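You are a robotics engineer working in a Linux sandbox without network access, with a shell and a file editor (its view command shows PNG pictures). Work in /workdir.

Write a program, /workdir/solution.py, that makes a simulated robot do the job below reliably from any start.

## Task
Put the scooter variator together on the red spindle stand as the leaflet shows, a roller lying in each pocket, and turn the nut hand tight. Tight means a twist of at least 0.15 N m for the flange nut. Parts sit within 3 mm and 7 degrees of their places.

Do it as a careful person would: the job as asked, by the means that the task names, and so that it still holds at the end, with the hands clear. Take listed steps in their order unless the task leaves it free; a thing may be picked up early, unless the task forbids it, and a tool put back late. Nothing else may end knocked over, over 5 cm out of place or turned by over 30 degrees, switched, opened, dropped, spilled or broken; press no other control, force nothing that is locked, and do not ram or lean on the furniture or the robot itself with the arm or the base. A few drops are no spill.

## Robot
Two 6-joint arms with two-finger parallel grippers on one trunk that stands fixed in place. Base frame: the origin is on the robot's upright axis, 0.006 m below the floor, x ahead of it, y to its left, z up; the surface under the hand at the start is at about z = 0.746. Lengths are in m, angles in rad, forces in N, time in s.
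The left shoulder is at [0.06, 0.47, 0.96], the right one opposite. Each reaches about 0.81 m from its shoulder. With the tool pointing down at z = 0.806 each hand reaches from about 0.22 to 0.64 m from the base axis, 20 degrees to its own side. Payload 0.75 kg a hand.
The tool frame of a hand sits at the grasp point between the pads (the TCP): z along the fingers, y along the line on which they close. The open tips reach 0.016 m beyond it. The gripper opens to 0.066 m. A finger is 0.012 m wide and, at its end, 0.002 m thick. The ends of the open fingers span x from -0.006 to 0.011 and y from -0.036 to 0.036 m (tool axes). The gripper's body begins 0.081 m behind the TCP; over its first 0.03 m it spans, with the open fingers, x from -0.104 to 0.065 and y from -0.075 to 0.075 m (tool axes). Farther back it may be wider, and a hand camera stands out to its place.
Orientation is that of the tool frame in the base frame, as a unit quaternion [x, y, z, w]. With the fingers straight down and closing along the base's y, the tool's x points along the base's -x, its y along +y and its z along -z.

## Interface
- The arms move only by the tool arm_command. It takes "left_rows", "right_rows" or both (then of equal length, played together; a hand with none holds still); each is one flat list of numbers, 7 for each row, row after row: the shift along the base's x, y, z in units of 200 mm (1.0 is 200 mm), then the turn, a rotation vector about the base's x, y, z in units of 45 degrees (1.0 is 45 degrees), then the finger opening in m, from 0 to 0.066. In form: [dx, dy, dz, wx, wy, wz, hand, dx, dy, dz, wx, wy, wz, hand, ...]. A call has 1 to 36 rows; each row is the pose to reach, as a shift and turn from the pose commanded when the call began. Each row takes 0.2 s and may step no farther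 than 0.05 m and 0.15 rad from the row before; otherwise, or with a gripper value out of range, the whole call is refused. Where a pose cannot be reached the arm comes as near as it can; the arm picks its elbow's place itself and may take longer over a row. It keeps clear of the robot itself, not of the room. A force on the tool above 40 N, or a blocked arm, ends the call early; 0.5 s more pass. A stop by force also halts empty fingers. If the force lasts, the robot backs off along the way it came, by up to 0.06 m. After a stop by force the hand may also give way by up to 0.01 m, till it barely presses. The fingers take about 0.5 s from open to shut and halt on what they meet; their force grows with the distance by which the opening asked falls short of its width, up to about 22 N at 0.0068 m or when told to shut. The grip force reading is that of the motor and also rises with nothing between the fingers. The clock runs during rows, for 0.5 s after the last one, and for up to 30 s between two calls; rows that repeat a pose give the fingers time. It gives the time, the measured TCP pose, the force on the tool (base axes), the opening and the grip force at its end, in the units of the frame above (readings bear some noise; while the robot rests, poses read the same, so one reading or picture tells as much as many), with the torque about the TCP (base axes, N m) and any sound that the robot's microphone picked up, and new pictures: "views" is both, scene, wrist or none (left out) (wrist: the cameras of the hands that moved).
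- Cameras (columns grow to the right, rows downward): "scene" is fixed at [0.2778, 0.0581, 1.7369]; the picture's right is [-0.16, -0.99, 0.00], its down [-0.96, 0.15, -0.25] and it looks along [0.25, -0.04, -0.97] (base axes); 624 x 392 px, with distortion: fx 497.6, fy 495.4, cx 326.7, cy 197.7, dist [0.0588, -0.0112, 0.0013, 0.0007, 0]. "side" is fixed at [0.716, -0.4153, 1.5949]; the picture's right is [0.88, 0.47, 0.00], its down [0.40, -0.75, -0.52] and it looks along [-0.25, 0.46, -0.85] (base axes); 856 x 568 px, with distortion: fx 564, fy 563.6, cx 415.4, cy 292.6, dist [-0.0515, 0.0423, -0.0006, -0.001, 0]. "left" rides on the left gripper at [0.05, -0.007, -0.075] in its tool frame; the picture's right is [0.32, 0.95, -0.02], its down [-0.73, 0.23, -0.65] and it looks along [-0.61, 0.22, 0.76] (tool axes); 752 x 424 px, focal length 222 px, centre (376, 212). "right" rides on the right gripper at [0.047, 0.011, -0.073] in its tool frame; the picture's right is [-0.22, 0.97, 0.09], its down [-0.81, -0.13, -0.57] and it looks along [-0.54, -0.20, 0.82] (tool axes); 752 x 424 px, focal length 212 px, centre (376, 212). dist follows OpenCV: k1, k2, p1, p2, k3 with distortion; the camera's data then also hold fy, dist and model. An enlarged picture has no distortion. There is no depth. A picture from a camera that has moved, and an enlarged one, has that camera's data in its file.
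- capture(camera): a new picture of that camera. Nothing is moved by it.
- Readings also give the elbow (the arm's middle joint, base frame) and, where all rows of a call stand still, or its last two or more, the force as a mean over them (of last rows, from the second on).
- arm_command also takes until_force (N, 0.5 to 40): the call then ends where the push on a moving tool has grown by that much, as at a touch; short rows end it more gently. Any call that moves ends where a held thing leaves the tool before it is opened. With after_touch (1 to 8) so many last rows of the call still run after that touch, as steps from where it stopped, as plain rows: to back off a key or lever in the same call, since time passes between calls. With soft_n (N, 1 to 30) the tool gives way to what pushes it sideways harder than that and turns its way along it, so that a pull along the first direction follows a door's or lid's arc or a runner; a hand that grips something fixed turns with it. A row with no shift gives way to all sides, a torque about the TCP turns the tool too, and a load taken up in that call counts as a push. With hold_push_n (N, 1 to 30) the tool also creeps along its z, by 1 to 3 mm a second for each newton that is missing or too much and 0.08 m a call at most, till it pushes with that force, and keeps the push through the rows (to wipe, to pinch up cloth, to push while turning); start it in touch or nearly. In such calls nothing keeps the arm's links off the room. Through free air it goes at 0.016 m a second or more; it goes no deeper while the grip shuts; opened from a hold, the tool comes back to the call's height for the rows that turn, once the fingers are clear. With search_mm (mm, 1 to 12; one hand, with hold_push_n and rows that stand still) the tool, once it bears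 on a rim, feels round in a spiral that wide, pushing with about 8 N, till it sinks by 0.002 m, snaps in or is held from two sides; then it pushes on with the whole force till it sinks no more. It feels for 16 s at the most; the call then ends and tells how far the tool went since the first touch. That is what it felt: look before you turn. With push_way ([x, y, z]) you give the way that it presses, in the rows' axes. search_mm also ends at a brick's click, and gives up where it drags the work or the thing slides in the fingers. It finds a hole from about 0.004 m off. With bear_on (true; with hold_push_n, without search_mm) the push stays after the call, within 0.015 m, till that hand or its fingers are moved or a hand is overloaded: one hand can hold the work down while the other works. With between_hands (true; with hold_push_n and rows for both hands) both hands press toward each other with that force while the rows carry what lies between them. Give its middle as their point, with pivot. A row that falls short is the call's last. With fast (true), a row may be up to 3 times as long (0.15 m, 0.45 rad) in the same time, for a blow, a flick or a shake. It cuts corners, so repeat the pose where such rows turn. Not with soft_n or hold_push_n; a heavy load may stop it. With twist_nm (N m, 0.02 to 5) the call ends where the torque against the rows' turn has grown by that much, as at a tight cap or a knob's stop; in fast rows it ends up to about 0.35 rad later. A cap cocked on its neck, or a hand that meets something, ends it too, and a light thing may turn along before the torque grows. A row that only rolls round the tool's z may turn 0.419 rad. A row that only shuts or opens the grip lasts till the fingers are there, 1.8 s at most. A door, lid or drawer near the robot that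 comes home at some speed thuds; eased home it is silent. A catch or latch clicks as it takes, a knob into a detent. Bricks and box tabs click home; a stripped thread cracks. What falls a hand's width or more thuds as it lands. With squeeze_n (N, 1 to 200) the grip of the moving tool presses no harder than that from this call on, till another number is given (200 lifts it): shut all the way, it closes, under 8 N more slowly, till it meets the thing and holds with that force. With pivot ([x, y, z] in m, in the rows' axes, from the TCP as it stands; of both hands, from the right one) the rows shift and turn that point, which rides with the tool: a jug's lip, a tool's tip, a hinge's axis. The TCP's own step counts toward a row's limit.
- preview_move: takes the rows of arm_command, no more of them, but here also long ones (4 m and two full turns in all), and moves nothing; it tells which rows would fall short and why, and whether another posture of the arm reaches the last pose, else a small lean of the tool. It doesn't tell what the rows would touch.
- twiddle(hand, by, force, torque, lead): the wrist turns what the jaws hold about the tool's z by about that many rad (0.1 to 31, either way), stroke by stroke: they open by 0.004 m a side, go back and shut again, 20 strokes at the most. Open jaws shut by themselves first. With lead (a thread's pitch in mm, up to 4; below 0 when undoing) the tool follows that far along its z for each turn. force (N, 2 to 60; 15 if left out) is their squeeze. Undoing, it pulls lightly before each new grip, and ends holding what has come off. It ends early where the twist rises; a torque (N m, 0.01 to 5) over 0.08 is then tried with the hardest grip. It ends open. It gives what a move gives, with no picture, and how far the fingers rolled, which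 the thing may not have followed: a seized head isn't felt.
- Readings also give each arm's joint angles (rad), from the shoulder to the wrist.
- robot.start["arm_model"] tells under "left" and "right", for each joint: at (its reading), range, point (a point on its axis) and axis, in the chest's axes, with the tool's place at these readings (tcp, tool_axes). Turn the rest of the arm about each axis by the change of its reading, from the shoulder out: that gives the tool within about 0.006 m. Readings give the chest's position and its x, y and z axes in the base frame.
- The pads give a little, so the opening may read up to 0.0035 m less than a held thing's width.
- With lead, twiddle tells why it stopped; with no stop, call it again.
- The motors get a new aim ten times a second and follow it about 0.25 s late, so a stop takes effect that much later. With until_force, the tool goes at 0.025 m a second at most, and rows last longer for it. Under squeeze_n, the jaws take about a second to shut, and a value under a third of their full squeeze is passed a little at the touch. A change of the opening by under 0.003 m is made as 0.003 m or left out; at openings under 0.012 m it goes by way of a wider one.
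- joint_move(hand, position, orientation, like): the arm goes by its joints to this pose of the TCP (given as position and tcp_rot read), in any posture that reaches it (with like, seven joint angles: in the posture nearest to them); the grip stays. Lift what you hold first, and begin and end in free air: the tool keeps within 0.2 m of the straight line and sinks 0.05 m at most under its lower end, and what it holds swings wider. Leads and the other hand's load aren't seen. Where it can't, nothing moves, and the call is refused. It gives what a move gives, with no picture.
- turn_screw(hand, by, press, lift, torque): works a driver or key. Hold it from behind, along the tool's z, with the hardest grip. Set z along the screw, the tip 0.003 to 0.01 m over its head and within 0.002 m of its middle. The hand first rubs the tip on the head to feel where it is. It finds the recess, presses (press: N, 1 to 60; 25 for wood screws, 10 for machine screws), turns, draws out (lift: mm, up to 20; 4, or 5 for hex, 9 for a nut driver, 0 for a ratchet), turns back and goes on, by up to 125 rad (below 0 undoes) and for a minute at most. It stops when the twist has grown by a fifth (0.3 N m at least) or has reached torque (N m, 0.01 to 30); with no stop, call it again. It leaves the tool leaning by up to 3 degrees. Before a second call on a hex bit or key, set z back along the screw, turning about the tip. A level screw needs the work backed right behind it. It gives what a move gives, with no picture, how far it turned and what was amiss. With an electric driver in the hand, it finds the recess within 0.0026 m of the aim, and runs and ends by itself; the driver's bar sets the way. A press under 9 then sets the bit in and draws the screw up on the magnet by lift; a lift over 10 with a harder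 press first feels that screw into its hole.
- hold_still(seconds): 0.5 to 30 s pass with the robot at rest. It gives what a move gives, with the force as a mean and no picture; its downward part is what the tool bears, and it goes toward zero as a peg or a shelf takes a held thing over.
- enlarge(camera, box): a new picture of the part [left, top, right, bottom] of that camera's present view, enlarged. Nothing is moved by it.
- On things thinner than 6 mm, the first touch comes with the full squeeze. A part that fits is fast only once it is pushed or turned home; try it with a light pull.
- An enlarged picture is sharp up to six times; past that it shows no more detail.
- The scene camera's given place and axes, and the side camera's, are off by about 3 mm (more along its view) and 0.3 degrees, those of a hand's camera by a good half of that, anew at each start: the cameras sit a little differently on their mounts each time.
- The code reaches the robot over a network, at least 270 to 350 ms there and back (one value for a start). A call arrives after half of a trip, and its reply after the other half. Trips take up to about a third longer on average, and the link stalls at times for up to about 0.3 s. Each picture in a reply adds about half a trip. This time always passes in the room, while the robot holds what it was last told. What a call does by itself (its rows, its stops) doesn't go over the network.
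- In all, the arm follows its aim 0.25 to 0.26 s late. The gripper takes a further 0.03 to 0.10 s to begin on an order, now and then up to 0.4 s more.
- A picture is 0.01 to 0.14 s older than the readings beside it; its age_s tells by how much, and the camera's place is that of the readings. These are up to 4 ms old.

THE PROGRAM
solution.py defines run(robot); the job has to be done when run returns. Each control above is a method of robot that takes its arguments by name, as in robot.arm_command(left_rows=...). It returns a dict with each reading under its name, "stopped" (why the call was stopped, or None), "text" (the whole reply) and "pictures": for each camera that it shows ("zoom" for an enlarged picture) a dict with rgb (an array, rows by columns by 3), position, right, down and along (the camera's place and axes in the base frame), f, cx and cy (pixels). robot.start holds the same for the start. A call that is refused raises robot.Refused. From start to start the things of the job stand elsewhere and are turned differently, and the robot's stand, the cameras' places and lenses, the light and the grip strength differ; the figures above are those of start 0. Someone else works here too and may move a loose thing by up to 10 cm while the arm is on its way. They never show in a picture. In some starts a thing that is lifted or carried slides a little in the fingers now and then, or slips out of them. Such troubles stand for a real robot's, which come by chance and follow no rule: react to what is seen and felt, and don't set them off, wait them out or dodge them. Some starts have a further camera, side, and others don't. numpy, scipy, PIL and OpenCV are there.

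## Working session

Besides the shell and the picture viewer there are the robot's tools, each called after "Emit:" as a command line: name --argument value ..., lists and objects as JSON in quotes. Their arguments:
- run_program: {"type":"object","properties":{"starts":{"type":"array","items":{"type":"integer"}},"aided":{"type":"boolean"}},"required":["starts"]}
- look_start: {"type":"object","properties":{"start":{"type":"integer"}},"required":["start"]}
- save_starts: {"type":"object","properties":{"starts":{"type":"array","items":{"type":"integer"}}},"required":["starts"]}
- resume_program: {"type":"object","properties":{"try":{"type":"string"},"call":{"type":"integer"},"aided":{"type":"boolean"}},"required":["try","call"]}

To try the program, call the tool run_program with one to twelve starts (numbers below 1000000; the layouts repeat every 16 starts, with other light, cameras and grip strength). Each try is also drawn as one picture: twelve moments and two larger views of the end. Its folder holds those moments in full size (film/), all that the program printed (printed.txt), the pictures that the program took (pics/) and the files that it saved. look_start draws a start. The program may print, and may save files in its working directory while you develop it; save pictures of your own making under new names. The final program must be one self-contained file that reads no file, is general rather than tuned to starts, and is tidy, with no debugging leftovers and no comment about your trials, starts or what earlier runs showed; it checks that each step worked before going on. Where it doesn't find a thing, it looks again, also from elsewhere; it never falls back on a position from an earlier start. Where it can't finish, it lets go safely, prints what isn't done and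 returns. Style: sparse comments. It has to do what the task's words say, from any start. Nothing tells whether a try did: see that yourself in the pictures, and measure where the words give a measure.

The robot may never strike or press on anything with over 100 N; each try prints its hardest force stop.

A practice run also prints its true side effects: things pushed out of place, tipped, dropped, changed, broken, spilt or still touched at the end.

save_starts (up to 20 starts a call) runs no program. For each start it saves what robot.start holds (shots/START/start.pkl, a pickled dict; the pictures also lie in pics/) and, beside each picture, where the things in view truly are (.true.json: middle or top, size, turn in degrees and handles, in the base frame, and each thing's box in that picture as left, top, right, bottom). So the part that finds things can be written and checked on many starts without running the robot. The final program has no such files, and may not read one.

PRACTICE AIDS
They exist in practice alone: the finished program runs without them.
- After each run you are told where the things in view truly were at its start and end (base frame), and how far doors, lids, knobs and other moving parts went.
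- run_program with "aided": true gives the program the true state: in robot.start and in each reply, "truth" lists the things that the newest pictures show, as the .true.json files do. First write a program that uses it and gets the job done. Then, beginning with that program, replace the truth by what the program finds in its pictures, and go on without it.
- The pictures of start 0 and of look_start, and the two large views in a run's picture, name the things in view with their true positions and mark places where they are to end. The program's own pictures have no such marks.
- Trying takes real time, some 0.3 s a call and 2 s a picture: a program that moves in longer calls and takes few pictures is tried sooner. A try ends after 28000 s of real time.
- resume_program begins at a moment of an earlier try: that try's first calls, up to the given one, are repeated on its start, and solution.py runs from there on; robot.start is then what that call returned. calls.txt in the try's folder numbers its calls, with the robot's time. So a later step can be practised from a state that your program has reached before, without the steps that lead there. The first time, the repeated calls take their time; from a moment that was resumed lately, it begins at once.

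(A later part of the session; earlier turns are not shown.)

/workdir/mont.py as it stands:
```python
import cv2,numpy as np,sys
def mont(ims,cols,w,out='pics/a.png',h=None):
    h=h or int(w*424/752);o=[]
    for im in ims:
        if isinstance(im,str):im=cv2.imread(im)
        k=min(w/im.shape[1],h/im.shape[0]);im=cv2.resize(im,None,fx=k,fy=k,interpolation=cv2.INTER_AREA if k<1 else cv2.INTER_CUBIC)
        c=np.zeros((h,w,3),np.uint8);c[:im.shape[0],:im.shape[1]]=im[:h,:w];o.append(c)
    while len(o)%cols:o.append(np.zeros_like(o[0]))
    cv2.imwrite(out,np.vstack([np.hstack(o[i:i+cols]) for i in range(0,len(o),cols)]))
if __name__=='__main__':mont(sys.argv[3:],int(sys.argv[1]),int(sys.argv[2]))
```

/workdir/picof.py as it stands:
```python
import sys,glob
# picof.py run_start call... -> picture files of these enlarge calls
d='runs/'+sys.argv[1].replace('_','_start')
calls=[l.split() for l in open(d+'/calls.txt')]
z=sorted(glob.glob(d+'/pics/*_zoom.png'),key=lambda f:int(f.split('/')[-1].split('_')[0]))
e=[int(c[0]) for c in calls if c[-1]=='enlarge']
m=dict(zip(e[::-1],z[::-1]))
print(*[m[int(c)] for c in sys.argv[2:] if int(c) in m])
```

```bash
cd /workdir && head -110 runs/038_start192/calls.txt | awk '{printf "%s:%s ",$1,substr($4,1,3)}'; echo; ls runs/038_start192/film; python3 mont.py 4 370 $(python3 picof.py 038_192 10 11 12 13 14 15 16 17 18 19 20 21 22 23 24 25 26 27 28 29 30 31 887 889 905 907)
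```

```text
1:joi 2:arm 3:joi 4:arm 5:arm 6:enl 7:arm 8:enl 9:arm 10:enl 11:enl 12:arm 13:arm 14:enl 15:arm 16:enl 17:arm 18:enl 19:arm 20:arm 21:enl 22:arm 23:arm 24:enl 25:enl 26:arm 27:arm 28:enl 29:arm 30:arm 31:arm 32:enl 33:arm 34:enl 35:arm 36:enl 37:arm 38:arm 39:enl 40:arm 41:arm 42:joi 43:arm 44:enl 45:arm 46:enl 47:arm 48:arm 49:enl 50:arm 51:arm 52:joi 53:arm 54:enl 55:arm 56:enl 57:arm 58:arm 59:enl 60:arm 61:arm 62:arm 63:arm 64:arm 65:arm 66:arm 67:arm 68:arm 69:arm 70:arm 71:arm 72:arm 73:arm 74:arm 75:arm 76:enl 77:arm 78:arm 79:arm 80:enl 81:arm 82:enl 83:arm 84:arm 85:enl 86:arm 87:arm 88:arm 89:arm 90:arm 91:arm 92:arm 93:arm 94:arm 95:arm 96:arm 97:arm 98:arm 99:arm 100:arm 101:enl 102:arm 103:arm 104:enl 105:arm 106:enl 107:arm 108:arm 109:enl 110:arm 
00_0s.png
01_44s.png
02_95s.png
03_154s.png
04_240s.png
05_369s.png
06_628s.png
07_777s.png
08_962s.png
09_1186s.png
10_1463s.png
11_1746s.png
```

View /workdir/pics/a.png

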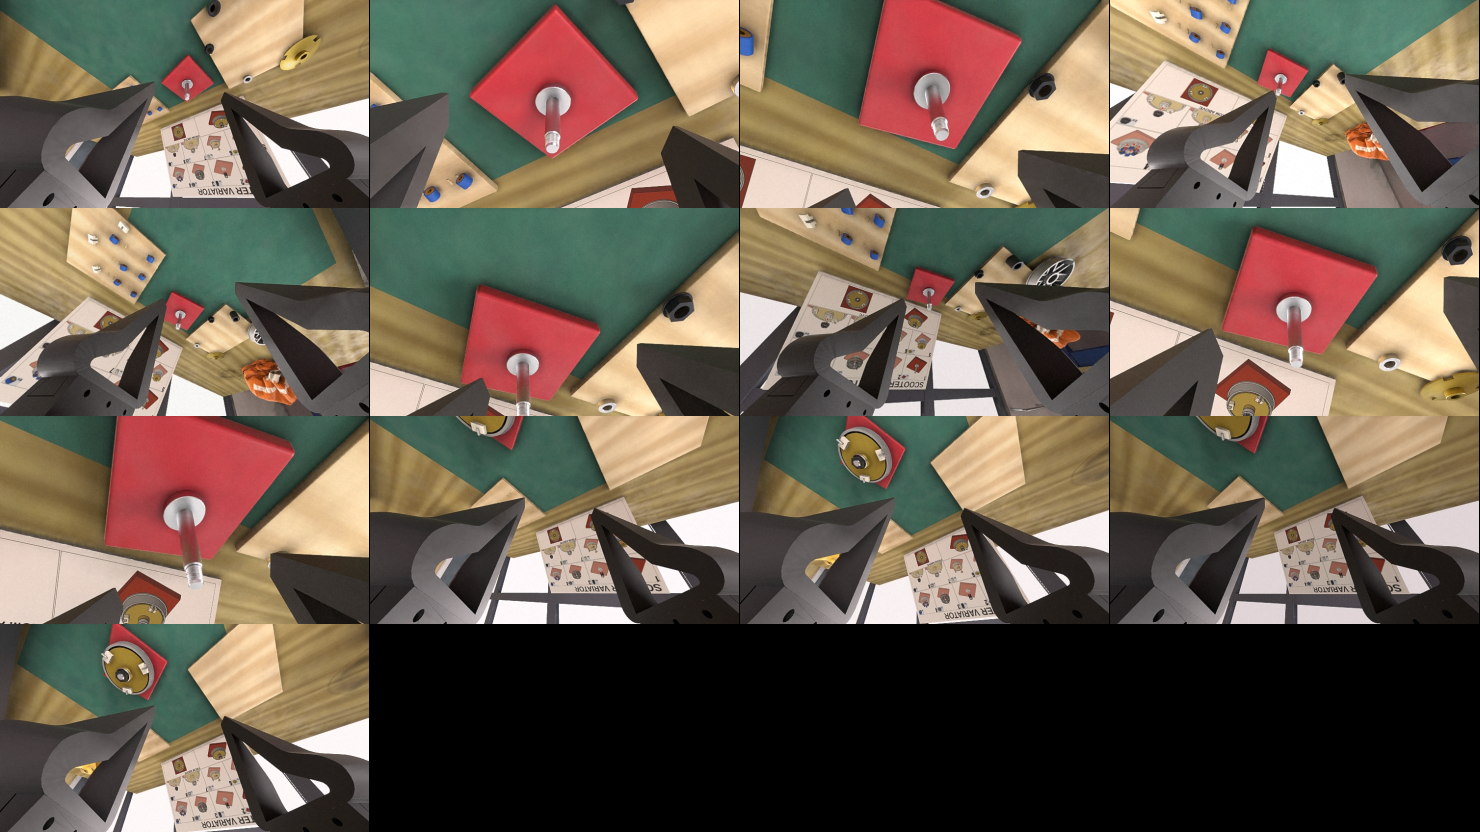

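```bash
cd /workdir && cmp solution.py /tmp/solution_38.py && grep -n "taken_from\|stand_places" src/*.py && wc -l src/*.py solution.py
```

```text
src/h_bench.py:40:        self.stand, self.taken_from, self.spin, self.table = None, None, 0.0, 0.746
src/h_bench.py:41:        self.sightings, self.stand_places, self.calibrated, self.misfit = [], [], [], 0.0
src/h_bench.py:148:                    self.stand_places.append(self.stand)
src/h_bench.py:165:                self.sightings.append([arm, arm.q, seen, len(self.stand_places) - 1])
src/h_bench.py:167:                    self.stand_places.append(pose(rot(EZ * heading(fit.T[:3, 0])), fit.T[:3, 3]))
src/h_bench.py:181:                      for T, own in zip(self.stand_places, x[30:].reshape(-1, 3))]
src/h_bench.py:190:        result = least_squares(misses, np.zeros(30 + 3 * len(self.stand_places)), method='lm', xtol=1e-3, ftol=1e-3)
src/h_bench.py:196:            part.T = shifted(part.T, gap(self.stand_places[0], places[0])[:3])
src/h_bench.py:197:        self.stand_places[0], self.table = places[0], self.stand[2, 3]
src/h_bench.py:303:        if self.taken_from is None:
src/h_bench.py:304:            self.taken_from = self.stand[:2, 3]
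src/h_bench.py:315:        self.stand_places.append(self.stand)
src/i_job.py:404:        if self.taken_from is not None:
src/i_job.py:405:            self.persist(partial(self.move_stand, self.taken_from), self.free_hand, 3)
src/i_job.py:420:        undone = job.undone() + ['putting the stand back'] * (job.taken_from is not None)
    91 src/a_geom.py
   117 src/b_shape.py
   127 src/c_parts.py
   245 src/d_vision.py
   282 src/e_arm.py
   124 src/g_survey.py
   571 src/h_bench.py
   423 src/i_job.py
  1958 solution.py
  3938 total
```

```bash
cd /workdir && cat src/h_bench.py
```

```text
# ---------------------------------------------------------------- the bench

WORK_PLACE = np.array([0.32, 0.0])   # both hands reach the spindle from straight above here
PLINTH = np.array([(x, y, z) for x, z in product((0.11, 0.15, 0.185, 0.207), (0.765, 0.795, 0.825, 0.85))
                   for y in np.arange(-0.5, 0.5, 0.012) if x > 0.2 or z > 0.84])   # the robot's own base, with a margin
LIKELY, SURE = 0.95, 1.2   # qualities of a fit


def cheapest(options, surcharge, name, least=8.0):
    """The option (cost, ...) whose cost is least with a surcharge that is only worked out where it matters."""
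    best = None
    for cost, *option in sorted(options, key=lambda option: option[0]):
        if cost >= least:
            break
        cost += surcharge(*option)
        if cost < least:
            best, least = option, cost
    if best is None:
        raise Trouble(f'the arm cannot get at the {name}')
    trace('cheapest', name, least)
    return best


class Part:
    def __init__(self, kind, T, quality=SURE, seat=None):
        self.kind, self.T, self.quality, self.seat = kind, T, quality, seat
        self.hold = None


class Bench:
    """What is known of the stand and the parts, and the ways to look at them."""

    def __init__(self, robot):
        self.robot = robot
        self.arms = [Arm(robot, 'left'), Arm(robot, 'right')]
        self.arm, self.witness = self.arms[0], None
        self.rescale(NOMINAL_SCALE)
        self.stand, self.taken_from, self.spin, self.table = None, None, 0.0, 0.746
        self.sightings, self.stand_places, self.calibrated, self.misfit = [], [], [], 0.0
        self.loose, self.fitted, self.tour, self.hunches = [], [], [], []
        self.tight, self.attempt = False, 0

    def rescale(self, scale):
        self.scale, self.k, self.shapes = scale, scale * MM, part_shapes(scale)

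    @property
    def axle(self):
        """The stand's frame, turned with the sheave."""
        return pose(rot(EZ * self.spin), self.stand[:3, 3])

    def on_stand(self, kind):
        return [part for part in self.fitted if part.kind == kind]

    def middle(self, part):
        return apply(part.T, self.shapes[part.kind].centre)

    def lying_about(self, kind):
        return [part for part in self.loose if part.kind == kind]

    def undone(self):
        return [kind for kind, count in COUNTS.items() if len(self.on_stand(kind)) < count]

    def missing(self, kind):
        return sum(part.kind == kind and part.quality >= SURE for part in self.loose + self.fitted) < COUNTS[kind]

    # ------------------------------------------------------------ getting about

    def park(self, arm):
        self.travel(arm, pose(attitude(-arm.sign * 70 * DEG), [0.2, arm.sign * 0.33, 1.0]))

    def switch(self, arm):
        if arm is not self.arm:
            self.park(self.arm)
            self.arm = arm
        return arm

    def arm_for(self, point):
        """Gives the turn to the arm that gets at a point more easily."""
        if abs(point[1]) < 0.07 and apart(point, self.arm.chain.shoulder) < 0.58:
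            return self.arm
        return self.switch(min(self.arms, key=lambda arm: apart(point, arm.chain.shoulder)))

    def travel(self, arm, T, height=0.16, step=0.026):
        def raised(A):
            return arm.within_reach(shifted(A, EZ * max(0, self.table + height - A[2, 3])), 0.012)

        if arm.T[2, 3] < self.table + height - 0.01:
            arm.line(raised(arm.T), 0.7 * step)
        if arm.adrift:
            arm.sync()
        arm.swing(raised(T), step)
        if norm(gap(arm.T, T)[:3]) > 0.01:
            arm.line(T, 0.6 * step)

    def facing(self, arm, point, distance, turn=0.0, tilt=0.0):
        while tilt < 65 * DEG:
            R = attitude(arm.bearing(point), tilt) @ rot(EZ * turn)
            T = pose(R, point - R @ (TIP + EZ * distance))
            if arm.slack(T) > 0.025:
                return T
            tilt += 3 * DEG
        raise Trouble('a place to look at is out of reach')

    def overlook(self, arm, point, radius):
        """A picture of a spot from well above, with the fingers out of the way."""
        for tilt in np.arange(0, 65, 3) * DEG:
            R = attitude(arm.bearing(point), tilt)
            T = pose(R, point - R @ (arm.mount[:3, 3] + 0.32 * rot(-EY * 13 * DEG) @ EZ))
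            if arm.slack(T) > 0.03:
                break
        arm.order = WIDE
        self.travel(arm, arm.within_reach(T))
        return arm.look(point, radius)

    # ------------------------------------------------------------ the stand

    def assembly(self, veil=None):
        """The stand with its parts; a large part that may or may not be on it is named as the veil."""
        foot = self.shapes['spindle' if self.on_stand('sheave') else 'stand']
        veils = [(self.shapes[veil], spun(0, LEVEL[veil] * self.k))] if veil in LARGE else []
        parts = [(self.shapes[part.kind], part.seat) for part in self.fitted if part.kind != 'roller']
        return Group([(foot, np.eye(4))] + parts, veils)

    def past_stand(self, view):
        """The same view, for things that the stand may hide in part."""
        view.blockers = view.blockers + [(self.assembly(), self.axle)]
        return view

    def note_stand(self, T):
        self.spin, self.witness = heading(T[:3, 0]), self.arm
        self.stand = pose(self.stand[:3, :3] if self.on_stand('sheave') else rot(EZ * self.spin), T[:3, 3])
        for part in self.fitted:
            part.T = self.axle @ part.seat

    def find_stand(self, arm, veil=None):
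        near = [] if self.stand is None else [self.stand[:2, 3]]
        for x, y in near + [(0.5, 0), (0.38, 0), (0.6, 0), (0.5, 0.15), (0.5, -0.15), (0.28, 0)]:
            wide = self.overlook(arm, np.array([x, y, self.table]), 1)
            for point in red_patches(wide, self.table + 0.015)[:3]:
                view = arm.look(point + 0.015 * EZ, 0.1)
                guesses = [pose(rot(EZ * a * DEG), wide.on_level(wide.project(point), point[2] + z) - 0.015 * EZ)
                           for a in range(0, 120 if self.on_stand('sheave') else 90, 5) for z in (-0.024, 0, 0.024)]
                fit = locate(view, self.assembly(veil), guesses, 0.04, stiffness(0.03, 5 * DEG), 8)
                if fit.score > 0.55 and fit.count > 100:
                    self.note_stand(fit.T)
                    self.stand_places.append(self.stand)
                    return
        raise Trouble('the stand is nowhere to be seen')

    def sight_stand(self, arm, distance, turn=0.0, tilt=0.0):
        """Adds a sighting of the bare stand to the calibration."""
        for _ in range(3):
            centre = apply(self.stand, (0, 0, 0.03))
            arm.order = WIDE
            self.travel(arm, self.facing(arm, centre, distance, turn, tilt))
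            first = not any(seen[0] is arm for seen in self.sightings)
            view = arm.look(centre, 0.1 if first else 0.085)
            guesses = [self.stand @ spun(a * DEG, z) for a in range(-12, 13, 4) for z in (-0.01, 0, 0.01)]
            fit = locate(view, self.shapes['stand'], guesses, 0.06 if first else 0.03, stiffness(0.03, 5 * DEG))
            if fit.score > 0.55:
                seen = inv(view.T) @ fit.T
                seen[:3, 3] /= self.scale
                self.sightings.append([arm, arm.q, seen, len(self.stand_places) - 1])
                if not self.calibrate():
                    self.stand_places.append(pose(rot(EZ * heading(fit.T[:3, 0])), fit.T[:3, 3]))
                    self.sightings[-1][3] += 1
                    self.calibrate()
                return
            self.find_stand(arm)
        raise Trouble('the stand does not show clearly')

    def calibrate(self):
        """Fits the joints' offsets, the parts' scale and the stand's places to the sightings; tells if they agree."""
        def take(x):
            for arm, own in zip(self.arms, x[2:30].reshape(2, 14)):
                arm.offsets, arm.shift = own[:6] * [0.7, 0.7, 0.7, 2.5, 2.5, 4] * DEG, own[6:9] * 5 * MM
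                arm.bend = moved(np.eye(4), np.r_[own[9:12] * 1.2 * MM, own[12:] * 0.4 * DEG, 0])
            places = [moved(T, np.r_[own[:2] * 0.1, self.table + 0.05 * x[1] - T[2, 3], 0, 0, own[2]])
                      for T, own in zip(self.stand_places, x[30:].reshape(-1, 3))]
            return NOMINAL_SCALE + 0.025 * x[0], places

        def misses(x):
            scale, places = take(x)
            gaps = [gap(places[i], arm.pose_at(q) @ arm.mount @ pose(seen[:3, :3], seen[:3, 3] * scale))
                    for arm, q, seen, i in self.sightings]
            return np.r_[np.ravel(gaps / np.repeat([0.5 * MM, 0.2 * DEG], 3)), x]

        result = least_squares(misses, np.zeros(30 + 3 * len(self.stand_places)), method='lm', xtol=1e-3, ftol=1e-3)
        scale, places = take(result.x)
        trace('cal', 2 * result.cost, scale, places[-1][:3, 3] * 1e3)
        self.rescale(scale)
        self.note_stand(places[-1])
        for part in self.loose:
            part.T = shifted(part.T, gap(self.stand_places[0], places[0])[:3])
        self.stand_places[0], self.table = places[0], self.stand[2, 3]
        before, self.misfit = self.misfit, 2 * result.cost
        return self.misfit < before + 25

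    def check_stand(self, arm, *blockers, veil=None, doubt=4 * MM):
        """Looks at the stand from where the hand is; what shows of it corrects its place."""
        view, model = arm.look(apply(self.stand, (0, 0, 0.055)), 0.07), self.assembly(veil)
        view.blockers += blockers
        if blockers and len(view.shown(model, self.axle)[0]) < 100:
            return view
        guesses = [self.axle @ spun(a * DEG) for a in (-6, 0, 6)]
        fit = locate(view, model, guesses, 4 * doubt, stiffness(doubt, [1.3 * doubt, 1.3 * doubt, 20 * doubt]), 3)
        if fit.score < 0.45:
            raise Trouble('the stand is not where it was')
        self.note_stand(fit.T)
        return view

    def notch_turn(self, view, seat):
        """How far the plate's notch is turned from a piece's seat, going by where the plate's colour shows."""
        grid = np.mgrid[34.5:43.1:0.5, -13:13.1:0.25, :1].reshape(3, -1).T + EZ * (LEVEL['plate'] + 2.5)
        points = apply(self.axle @ pose(seat[:3, :3]), grid * self.k)
        seen = view.inside(view.project(points)) & view.clear(points)
        yellow, shifts = view.colours(points[seen]) @ [0, 1, -1], np.linspace(-6, 6, 49)
        gold = yellow > 0.6 * np.percentile(np.r_[yellow, 0], 70)
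        agreement = (gold == (np.abs(grid[seen, 1] - shifts[:, None]) > 6.44)).sum(1) - 10 * np.abs(shifts)
        trace('notch', shifts[agreement.argmax()], agreement.max() / max(1, seen.sum()), seen.sum())
        return shifts[agreement.argmax()] / 40 if agreement.max() > 0.7 * seen.sum() else 0.0

    def visit_stand(self, arm, veil=None):
        for attempt in range(3):
            if attempt:
                self.find_stand(arm, veil)
            arm.order = WIDE
            self.travel(arm, self.facing(arm, apply(self.stand, (0, 0, 96 * self.k)), 0.052), 0.145)
            with suppress(Trouble):
                return self.check_stand(arm, veil=veil, doubt=(4 + 2 * attempt) * MM)
        raise Trouble('the stand does not show clearly')

    def move_stand(self, place):
        def look():
            return self.visit_stand(arm) if self.calibrated[1:] else self.sight_stand(arm, 0.105)

        for attempt in range(8):
            if apart(self.stand[:3, 3], place) < (0.015 if attempt else 0.025):
                return
            arm = self.arm_for(max(self.stand[:2, 3], place, key=partial(apart, WORK_PLACE)))
            if not any(seen[0] is arm for seen in self.sightings):
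                self.sight_stand(arm, 0.17)
            before, goal = self.stand[:3, 3], self.next_stop(arm, place)
            look()
            if apart(before, self.stand[:3, 3]) < 0.015:
                self.drag(arm, goal)
                look()
        raise Trouble('the stand does not slide to where it should')

    def off_mat(self, arm, middle, points):
        """Which of the points on the table round a middle show neither the green mat nor the stand."""
        seen, bare = np.zeros((2, len(points)), bool)
        out = np.abs(apply(inv(self.stand), points)).max(1) - 0.066
        for ahead in (0.05, -0.05):
            view = self.past_stand(self.overlook(arm, middle + ahead * toward(arm.bearing(middle)), 1))
            shown = view.inside(view.project(points)) & view.clear(points) & (out > 0)
            colours = view.colours(points[shown]) + 1
            green = colours[:, 1] / colours[:, 0]
            mat = np.percentile(np.r_[green[out[shown] < 0.03], 1.5], 70)
            bare[shown] |= (green > min(0.82 * mat, 1.2)) | (redness(colours) > 0.11)
            seen |= shown
        return seen & ~bare

    def next_stop(self, arm, goal):
        """Where to slide the stand on its way to a goal so that it keeps to the bare mat."""
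        def toll(stop):
            way = np.vstack([np.linspace(end, stop, int(apart(end, stop) / cell) + 1) for end in (here, goal)])
            x, y = np.clip(np.rint((way - middle[:2]) @ R[:2, :2] / cell).astype(int).T + n, 0, 2 * n)
            cost = cell * (1 + 100 * np.logaddexp(0, -clearance[x, y] / 0.005)).sum()
            return cost if stop is goal else 1.3 * cost + 0.05

        here, R, cell, n = self.stand[:2, 3], self.stand[:3, :3], 0.0025, 100
        if apart(here, goal) < 0.05:
            return goal
        middle = np.r_[(here + goal) / 2, self.table + 0.003]
        grid = middle + np.mgrid[-n:n + 1, -n:n + 1, :1].reshape(3, -1).T @ R.T * cell
        taken = cv2.erode(np.uint8(self.off_mat(arm, middle, grid)).reshape(2 * n + 1, -1), np.ones((3, 3), np.uint8))
        clearance = (cv2.distanceTransform(1 - taken, cv2.DIST_C, 3) - 1.5) * cell - 62.5 * self.k
        aside = toward(heading(goal - here) + 90 * DEG)[:2]
        detours = [here + (goal - here) * share + aside * d
                   for share in (0, 0.2, 0.4, 0.6, 0.8) for d in np.arange(-9, 10) * 0.01 if abs(d) > 0.015]
        trace(plan_picture(clearance, taken, (np.array([here, min([goal] + detours, key=toll), goal]) - middle[:2]) @ R[:2, :2] / cell + n, toll(goal), min(map(toll, detours))))
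        return min([goal] + detours, key=toll)

    def drag(self, arm, goal):
        """Slides the stand by its spindle or the clamped hub, with a finger behind it as nearly as the reach allows."""
        def surcharge(T, _):
            return 0 if arm.reaches(T) and arm.reaches(shifted(T, way)) else np.inf

        height = 90 if self.on_stand('plate') and not self.on_stand('nut') else 69 if self.fitted else 38
        point = apply(self.stand, EZ * height * self.k)
        way = np.r_[goal[:2] - point[:2], 0]
        options = []
        for yaw in arm.bearing(point) + np.arange(-90, 91, 5) * DEG:
            for tilt in np.arange(0, 49, 3) * DEG:
                R, skew = attitude(yaw, tilt), abs(toward(yaw) @ unit(way))
< truncated lines 299-327 >
...in(done + 0.025, norm(way)))
            q = arm.joints_for(goal, arm.q)
            give = arm.chain.jacobian(q)[:3].T @ pull / [43, 265, 227, 78, 37, 10.4]
            stroke = gap(arm.aim, arm.chain.fk(arm.lead(q, np.clip((q - arm.q) / 0.004, -1, 1)) + give))
            stroke /= max(1, norm(stroke[:3]) / 0.03)
            # The arm is stiffest toward its shoulder, so a tug that way starts a stand that sticks.
            tug = -0.02 * toward(arm.bearing(start[:3, 3])) * (count > 1 and done < 0.005)
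            arm.command([shifted(moved(arm.aim, stroke * s), tug * np.sin(np.pi * s)) for s in (0.25, 0.5, 0.75, 1)])
            trace('haul', gap(start, arm.T)[:3] * 1e3, gap(start, arm.T)[3:] / DEG, 'lag', gap(arm.chain.fk(arm.q), arm.aim)[:3] * 1e3, 'pull', pull, arm.reply[arm.side + '_force'], arm.opening * 1e3)
            pull = pull + gap(arm.T, goal)[:3] * [80, 80, 40]
        arm.relax()

    # ------------------------------------------------------------ the loose parts

    def tiles(self, arm, bearings, distances):
        """Points on the table, in a zigzag of rays from the arm's shoulder."""
        points = [arm.chain.shoulder + toward(-arm.sign * bearing * DEG) * distance
                  for i, bearing in enumerate(bearings) for distance in distances[::(-1) ** i]]
        return [np.r_[point[:2], self.table] for point in points if point[0] > 0.2]

    def plan_tour(self, near):
        """Plans two rounds of the whole table from different viewpoints, beginning near a point."""
        self.tour = []
        for bearings, distances in (((-8, 17, 42, 64), (0.23, 0.35, 0.47, 0.59, 0.71)),
                                    ((5, 30, 54), (0.29, 0.41, 0.53, 0.65))):
            points = [p for arm in self.arms for p in self.tiles(arm, bearings, distances) if p[1] * arm.sign > -0.07]
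            points.append(self.stand[:3, 3])
            self.tour += sorted(points, key=lambda p: apart(p, near) + 0.15 * (p[1] * near[1] < -0.005))

    def survey(self, arm, point, radius=0.095):
        view = self.past_stand(self.overlook(arm, point, radius))
        for large, size, most in ((True, 0.045, 4), (False, 0.012, 20)):
            kinds = [kind for kind in self.undone() if (kind in LARGE) == large]
            spots = [spot for spot in busy_spots(view, self.table + 0.018, size)
                     if any(apart(spot, other.chain.shoulder) < 0.82 for other in self.arms)]
            self.hunches += self.scan(arm, view, kinds, spots[:most], self.table)
        if apart(point, self.stand[:3, 3]) < 0.015 and self.missing(self.undone()[0]):
            self.search_stand(arm, self.undone()[0])

    def search_stand(self, arm, kind):
        """Looks for a part that has fallen onto the stand."""
        view = self.past_stand(self.overlook(arm, apply(self.stand, (0, 0, 0.03)), 0.12 if kind in LARGE else 0.09))
        grid = np.mgrid[-6:7, -6:7, :1].reshape(3, -1).T * 1.4 * min(self.shapes[kind].radius, 0.035)
        on_sheave = [(58, 0.06), (38, 0.045)] if self.on_stand('sheave') and kind != 'roller' else []
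        for level, extent in on_sheave + [(14, 0.085)]:
            spots = apply(self.stand, grid[np.linalg.norm(grid, axis=1) < extent] + EZ * (level + 10) * self.k)
            spots = spots if kind in LARGE else spots[view.clear(spots)]
            self.hunches += self.scan(arm, view, [kind], spots, self.table + level * self.k)

    def rivals(self, view, part):
        """The known parts that a newly seen one may be taken for."""
        centre, radius = self.middle(part), self.shapes[part.kind].radius
        return [p for p in self.loose + self.fitted if norm(self.middle(p) - centre) < 0.013
                or p.kind == part.kind and view.apart(self.middle(p), centre) < 0.85 * radius]

    def look_again(self, arm, part, close):
        """An enlargement from where the hand is, or from close by, where the hand's shade brings out a white part."""
        lookout, centre = arm.T, self.middle(part)
        if close:
            self.travel(arm, self.facing(arm, centre, 0.085))
        view = self.past_stand(arm.look(centre, self.shapes[part.kind].radius + 0.015))
        if close:
            self.travel(arm, lookout)
        return view

    def scan(self, arm, view, kinds, spots, floor):
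        """Notes the parts that show at the spots of a view and again in a second picture; returns the other hunches."""
        def likeliest(view, point):
            fits = {kind: recognise(view, kind, self.shapes[kind], point, floor, min(self.shapes[kind].radius, 0.035))
                    for kind in kinds if self.missing(kind)}
            kind = max(fits, key=lambda kind: fits[kind].quality)
            return Part(kind, fits[kind].T, fits[kind].quality)

        enlarged, hunches = [], []
        for spot in spots:
            if not any(map(self.missing, kinds)):
                break
            if any(p.quality >= SURE and apart(self.middle(p), spot) < self.shapes[p.kind].radius for p in self.loose):
                continue
            part, close = likeliest(view, spot), washed_out(view, spot) and apart(spot, arm.chain.shoulder) < 0.62
            if (part.quality < (0.55 if close else 0.75)
                    or any(view.apart(self.middle(part), centre) < 0.003 for centre in enlarged)):
                continue
            enlarged.append(self.middle(part))
            hunch = (part.kind, enlarged[-1], floor)
            part = likeliest(self.look_again(arm, part, close), enlarged[-1])
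            if part.quality < LIKELY:
                hunches.append(hunch)
                continue
            part.quality += (SURE - LIKELY) * close
            rivals = self.rivals(view, part)
            trace('seen', part.kind, part.quality, self.middle(part) * 1e3, angle_between(part.T[:3, 2], EZ) / DEG, [(p.kind, round(p.quality, 2)) for p in rivals], close)
            if all(p in self.loose and p.quality < part.quality for p in rivals):
                self.loose = [p for p in self.loose if p not in rivals] + [part]
        return hunches

    def follow_hunch(self, kind):
        """Looks from nearer by, and from several sides, where such a part has most often seemed to lie."""
        hunches = [hunch[1:] for hunch in self.hunches if hunch[0] == kind]
        if not hunches:
            raise Defeat(f'a {kind} is nowhere to be found')
        point, floor = max(hunches, key=lambda one: sum(apart(one[0], other[0]) < 0.015 for other in hunches))
        self.hunches = [hunch for hunch in self.hunches if hunch[0] != kind or apart(hunch[1], point) >= 0.015]
        arm = self.arm_for(point)
        for turn in (0, 70, -70):
            self.travel(arm, self.facing(arm, point, 0.16, turn * DEG))
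            self.scan(arm, self.past_stand(arm.look(point, self.shapes[kind].radius + 0.035)), [kind], [point], floor)
            if self.lying_about(kind):
                return

    def find(self, kind):
        while not self.lying_about(kind):
            if self.tour:
                point = self.tour.pop(0)
                self.survey(self.arm_for(point), point)
            else:
                self.follow_hunch(kind)
        return max(self.lying_about(kind),
                   key=lambda part: min(part.quality, SURE) - 0.1 * apart(part.T[:3, 3], self.stand[:3, 3]))

    def upended(self, arm, kind, T):
        """The same pose of a round part, taken with its upper or nearer end as its top and its y axis level."""
        centre = self.shapes[kind].centre
        up = EZ - 0.3 * toward(arm.bearing(T[:3, 3]))
        z = T[:3, 2] * np.sign(T[:3, 2] @ up)
        y = unit(np.cross(z, up if z[2] > 0.99 else EZ))
        return pose(np.c_[np.cross(y, z), y, z], apply(T, centre)) @ pose(None, -centre)

    def note_part(self, arm, part, fit):
        if fit.score < 0.5 or fit.quality < 0.75:
            raise Trouble(f'the {part.kind} is not where it was')
        part.T = self.upended(arm, part.kind, fit.T) if part.kind in ROUND else fit.T

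    def inspect(self, arm, part):
        """Sees from close by how a part lies; a doubtful one is first looked at from farther off."""
        shape, sure, turn = self.shapes[part.kind], part.quality >= SURE, (0, 0, 70, -70)[self.attempt % 4] * DEG
        for distance in (0.16, 0.085)[sure:]:
            centre = self.middle(part)
            foot = apply(part.T, shape.points)[:, 2].min()
            floor = foot - 0.006 if apart(centre, self.stand[:3, 3]) < 0.09 else self.table
            arm.order = WIDE
            beyond = centre + 0.4 * shape.radius * toward(arm.bearing(centre) - turn)
            self.travel(arm, self.facing(arm, beyond, distance, turn))
            view = self.past_stand(arm.look(centre, shape.radius * 0.85 + 0.018))
            anew = recognise(view, part.kind, shape, centre, floor, 0.014)
            same = locate(view, shape, [part.T], 0.008, stiffness(0.006, [DEG, DEG, 10 * DEG]))
            self.note_part(arm, part, same if sure and same.quality > 1 and same.support > 1.2 * anew.support else anew)

    def spot(self, arm, part):
        shape, centre = self.shapes[part.kind], self.middle(part)
        view = self.past_stand(arm.look(centre, shape.radius * 0.85 + 0.008))
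        guesses = [shifted(part.T, unit(view.eye - centre) * d) for d in (-0.005, 0, 0.005)]
        self.note_part(arm, part, locate(view, shape, guesses, 0.008, stiffness(0.006, 10 * DEG)))

    # ------------------------------------------------------------ the fitted parts

    def pocket(self, angle, radius, flip):
        lying = rot(EZ * flip * DEG) @ rot(-EY * 90 * DEG)
        return spun(angle * DEG, LEVEL['roller'] * self.k) @ pose(lying, EX * radius * self.k)

    def seats(self, kind):
        """The free places for such a part in the axle's frame."""
        level = LEVEL[kind] * self.k
        if kind == 'roller':
            seats = [self.pocket(a, 28, flip) for a in range(30, 360, 60) for flip in (90, -90)]
        elif kind == 'piece':
            seats = [spun(a * DEG, level) @ pose(None, EX * 40.4 * self.k) for a in (0, 120, 240)]
        else:
            return [spun(a * DEG, level) for a in range(0, 360, 120 if kind == 'plate' else 15)]
        return [seat for seat in seats if all(norm(gap(seat, p.seat)[:3]) > 0.012 for p in self.on_stand(kind))]

    def entered(self, kind, T):
        """The seat toward which a part in that pose has already got some of the way, if any."""
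        for seat in sorted(self.seats(kind), key=lambda seat: norm(gap(self.axle @ seat, T)[3:]))[:kind != 'roller']:
            miss = gap(self.axle @ seat, T)
            if norm(miss[:2]) < 0.005 and T[2, 2] > 0.9 and miss[2] < (ENTRIES[kind][0] - 2) * self.k:
                return seat
        return None

    def take_stock(self, arm, kind):
        """Sees which parts of a kind sit in their places; those that are on the stand amiss count as loose."""
        self.fitted = [part for part in self.fitted if part.kind != kind]
        self.loose = [part for part in self.loose if apart(self.middle(part), self.stand[:3, 3]) > 0.055]
        view = self.past_stand(self.visit_stand(arm, kind))
        if kind == 'roller':
            return self.check_pockets(arm, view)
        for seat in self.seats(kind)[:COUNTS[kind]]:
            self.check_seat(arm, view, kind, seat)

    def check_seat(self, arm, view, kind, seat):
        def plausible(fit):
            return colour_share(view, kind, apply(fit.T, body_points(shape))) > 0.4

        shape, home = self.shapes[kind], self.axle @ seat
        guesses = [home @ spun(a * DEG, rise * self.k) for rise in np.arange(0, ENTRIES[kind][0], 5)
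                   for a in ([0] if kind == 'piece' else SPINS[kind])]
        rough = locate(view, shape, guesses, 0.003, stiffness([MM, MM, 3 * MM], 5 * DEG), 8, plausible)
        if rough.score < 0.5:
            return
        view = self.past_stand(arm.look(apply(rough.T, shape.centre), shape.radius * 0.85 + 0.008))
        turn = wrap(heading(rough.T[:3, 0]) - heading(home[:3, 0]), 120 * DEG)
        fit = locate(view, shape, [rough.T, home @ spun(turn)], 0.002, stiffness([MM / 2, MM / 2, 3 * MM], 3 * DEG))
        turn = wrap(heading(fit.T[:3, 0]) - heading(home[:3, 0]), 120 * DEG)
        trace('RESULT', kind, fit.score, fit.closure, gap(home, fit.T)[:3] * 1e3, angle_between(fit.T[:3, 2], EZ) / DEG, turn / DEG)
        if fit.score < (0.6 if kind == 'nut' else 0.5):   # the bare thread has some of the nut's edges
            return
        leeway = (5 if kind == 'piece' else 3) * MM   # a piece is either down in its notch or stands 8 mm higher
        if (np.abs(gap(home, fit.T)[:3]).max() > leeway or angle_between(fit.T[:3, 2], EZ) > 7 * DEG
                or kind == 'plate' and abs(turn) > 2 * DEG or kind == 'nut' and not self.tight):
            self.loose.append(Part(kind, fit.T))
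            return
        if kind == 'sheave':
            self.spin += turn
        elif kind in ('plate', 'nut'):
            seat = seat @ spun(turn)
        self.fitted.append(Part(kind, self.axle @ seat, seat=seat))

    def check_pockets(self, arm, view):
        """A pocket is filled where blue shows just as a roller at its bottom would; other blue is looked into."""
        blue = full_blue(view)
        back = np.array([9 * toward(a * DEG) + z * EZ for a in range(-50, 51, 10) for z in range(-5, 6)]) * self.k
        for angle in range(30, 360, 60):
            seat = self.pocket(angle, 25.6, 90)
            trace('pocket', angle, colour_share(view, 'roller', apply(self.axle @ seat, back)))
            if colour_share(view, 'roller', apply(self.axle @ seat, back)) > 0.6:
                self.fitted.append(Part('roller', self.axle @ seat, seat=seat))
                blue &= ~silhouette(view, apply(self.axle @ seat, self.shapes['roller'].points), 1.5 * MM)
        level = self.table + 55 * self.k
        _, _, stats, centres = cv2.connectedComponentsWithStats(blue.astype(np.uint8))
        for area, uv in zip(stats[1:, cv2.CC_STAT_AREA], centres[1:]):
            point = view.on_level(uv, level)
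            if area > (4.5 * MM * view.f / view.depth(point)) ** 2 and apart(point, self.stand[:3, 3]) < 0.06:
                trace('stray', area, point * 1e3)
                self.check_stray(arm, point)

    def check_stray(self, arm, point):
        view = self.past_stand(arm.look(point, 0.03))
        fit = max((recognise(view, 'roller', self.shapes['roller'], point, self.table + level * self.k, 0.008)
                   for level in (33, 46)), key=lambda fit: fit.support)
        if fit.quality < 0.8 or any(norm(gap(fit.T, p.T)[:3]) < 0.01 for p in self.lying_about('roller')):
            return
        under = [p for p in self.on_stand('roller') if apart(fit.T[:3, 3], p.T[:3, 3]) < 0.008]
        if not any(norm(gap(fit.T, p.T)[:3]) < 0.004 for p in under):
            self.fitted = [p for p in self.fitted if p not in under]
            self.loose.append(Part('roller', fit.T))
```

```bash
cd /workdir && sed -n 286,340p src/h_bench.py
```

```text
    def drag(self, arm, goal):
        """Slides the stand by its spindle or the clamped hub, with a finger behind it as nearly as the reach allows."""
        def surcharge(T, _):
            return 0 if arm.reaches(T) and arm.reaches(shifted(T, way)) else np.inf

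        height = 90 if self.on_stand('plate') and not self.on_stand('nut') else 69 if self.fitted else 38
        point = apply(self.stand, EZ * height * self.k)
        way = np.r_[goal[:2] - point[:2], 0]
        options = []
        for yaw in arm.bearing(point) + np.arange(-90, 91, 5) * DEG:
            for tilt in np.arange(0, 49, 3) * DEG:
                R, skew = attitude(yaw, tilt), abs(toward(yaw) @ unit(way))
                past = toward(yaw) * 0.014 * np.sin(tilt)
                options.append((skew + 0.5 * tilt + 3 * max(0, tilt - 33 * DEG), pose(R, point + past - R @ TIP), skew))
        T, skew = cheapest(options, surcharge, 'stand')
        trace('drag', skew, angle_between(T[:3, 2], -EZ) / DEG, way * 1e3)
        if self.taken_from is None:
            self.taken_from = self.stand[:2, 3]
        arm.order = 0.045
        self.travel(arm, shifted(T, -T[:3, 2] * 0.09))
        arm.line(shifted(T, -T[:3, 2] * 0.02))
        arm.line(T, 0.005)
        arm.settle(T, 1.5 * MM, 2 * MM, 2 * DEG, 5)
        arm.jaws(0)
        start = arm.T
        with suppress(Stopped):
            self.haul(arm, way * min(1, 0.02 / max(skew, 0.01) / norm(way)))
        self.note_stand(shifted(self.axle, np.r_[gap(start, arm.T)[:2], 0]))
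        self.stand_places.append(self.stand)
        arm.jaws(WIDE)
        arm.line(shifted(arm.T, -arm.T[:3, 2] * 0.09))

    def haul(self, arm, way):
        """Moves the gripping hand in short strokes, aiming ahead by what the soft joints give under the pull."""
        start, along = arm.T, unit(way)
        pull = 5 * along + 5 * EZ * bool(self.on_stand('sheave'))   # the hand bears the parts' weight
        for count in range(30):
            done = gap(start, arm.T)[:3] @ along
            if done > norm(way) - 0.007 or arm.opening < 0.008:
                break
            goal = shifted(start, along * min(done + 0.025, norm(way)))
            q = arm.joints_for(goal, arm.q)
            give = arm.chain.jacobian(q)[:3].T @ pull / [43, 265, 227, 78, 37, 10.4]
            stroke = gap(arm.aim, arm.chain.fk(arm.lead(q, np.clip((q - arm.q) / 0.004, -1, 1)) + give))
            stroke /= max(1, norm(stroke[:3]) / 0.03)
            # The arm is stiffest toward its shoulder, so a tug that way starts a stand that sticks.
            tug = -0.02 * toward(arm.bearing(start[:3, 3])) * (count > 1 and done < 0.005)
            arm.command([shifted(moved(arm.aim, stroke * s), tug * np.sin(np.pi * s)) for s in (0.25, 0.5, 0.75, 1)])
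            trace('haul', gap(start, arm.T)[:3] * 1e3, gap(start, arm.T)[3:] / DEG, 'lag', gap(arm.chain.fk(arm.q), arm.aim)[:3] * 1e3, 'pull', pull, arm.reply[arm.side + '_force'], arm.opening * 1e3)
            pull = pull + gap(arm.T, goal)[:3] * [80, 80, 40]
        arm.relax()

    # ------------------------------------------------------------ the loose parts
```

```bash
cd /workdir && sed -n 330,423p src/i_job.py
```

```text
    def expect_stand_at_hand(self):
        if apart(self.stand[:3, 3], WORK_PLACE) > 0.035:
            raise Trouble('the stand has been moved')

    def build(self, count):
        """Fits parts in the leaflet's order until so many are in place."""
        while len(self.fitted) < count:
            self.move_stand(WORK_PLACE)
            part = self.find(self.undone()[0])
            trace('=====', part.kind, part.quality)
            arm = self.arm_for(self.middle(part))
            if self.witness is not arm:
                self.visit_stand(arm)
                self.expect_stand_at_hand()
            self.target = part
            self.take(arm, part)
            self.place(arm, part)
            self.target, self.tried = None, []

    def take(self, arm, part):
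        """Gets a grip with which the part can be fitted, putting it down and taking it anew if need be."""
        for _ in range(6):
            self.inspect(arm, part)
            if self.pick(arm, part):
                return
            self.set_down(arm, part)
        raise Trouble(f'the {part.kind} cannot be got into a fitting grip')

    def free_hand(self):
        """Puts down what the working hand holds, or leaves it on its way to the seat, and draws back."""
        arm, part = self.arm, self.held
        arm.trim, arm.adrift = np.zeros(6), True
        if part and arm.holding and self.entered(part.kind, arm.T @ part.hold) is None:
            self.check_hold(arm, part)
            self.set_down(arm, part, 0.12)
        else:
            if self.target in self.loose:
                self.loose.remove(self.target)
                self.lost_at = self.middle(self.target) if self.target.quality >= SURE else None
            elif self.target:
                self.lost_at = arm.T[:3, 3]
            self.target = None
            self.let_go(arm)
        self.target = None

    def recover(self):
        """After a setback, sees anew how things stand."""
        self.free_hand()
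        kind = self.undone()[0]
        self.take_stock(self.arm, kind)
        if self.lost_at is not None and self.missing(kind):
            self.plan_tour(self.lost_at)
            self.survey(self.arm, np.r_[self.lost_at[:2], self.table], 0.12)
        self.lost_at = None

    def persist(self, step, remedy, tries):
        for attempt in range(tries):
            self.attempt = attempt
            try:
                if attempt:
                    remedy()
                return step()
            except (Trouble, self.robot.Refused, np.linalg.LinAlgError) as trouble:
                setback = str(trouble)
                trace('SETBACK', setback)
        raise Defeat(setback)

    def work(self):
        self.persist(self.wake, self.free_hand, 4)
        self.persist(self.get_bearings, self.free_hand, 6)
        for count in range(sum(COUNTS.values())):
            trace(save(self, str(count)))
            self.persist(partial(self.build, count + 1), self.recover, 14)
        trace(save(self, '14'))
        if self.taken_from is not None:
            self.persist(partial(self.move_stand, self.taken_from), self.free_hand, 3)

    def withdraw(self):
        """Lets go safely and takes the hands away."""
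        for step in (self.free_hand, lambda: self.park(self.arm)):
            with suppress(Defeat):
                self.persist(step, lambda: self.let_go(self.arm), 3)


def run(robot):
    job = Job(robot)
    try:
        job.work()
        print('The variator is together, its nut is tight and the stand is back in its place.')
    except Defeat as reason:
        undone = job.undone() + ['putting the stand back'] * (job.taken_from is not None)
        print(f'Stopped, because {reason}. Not done: {", ".join(undone)}.')
    finally:
        job.withdraw()
```

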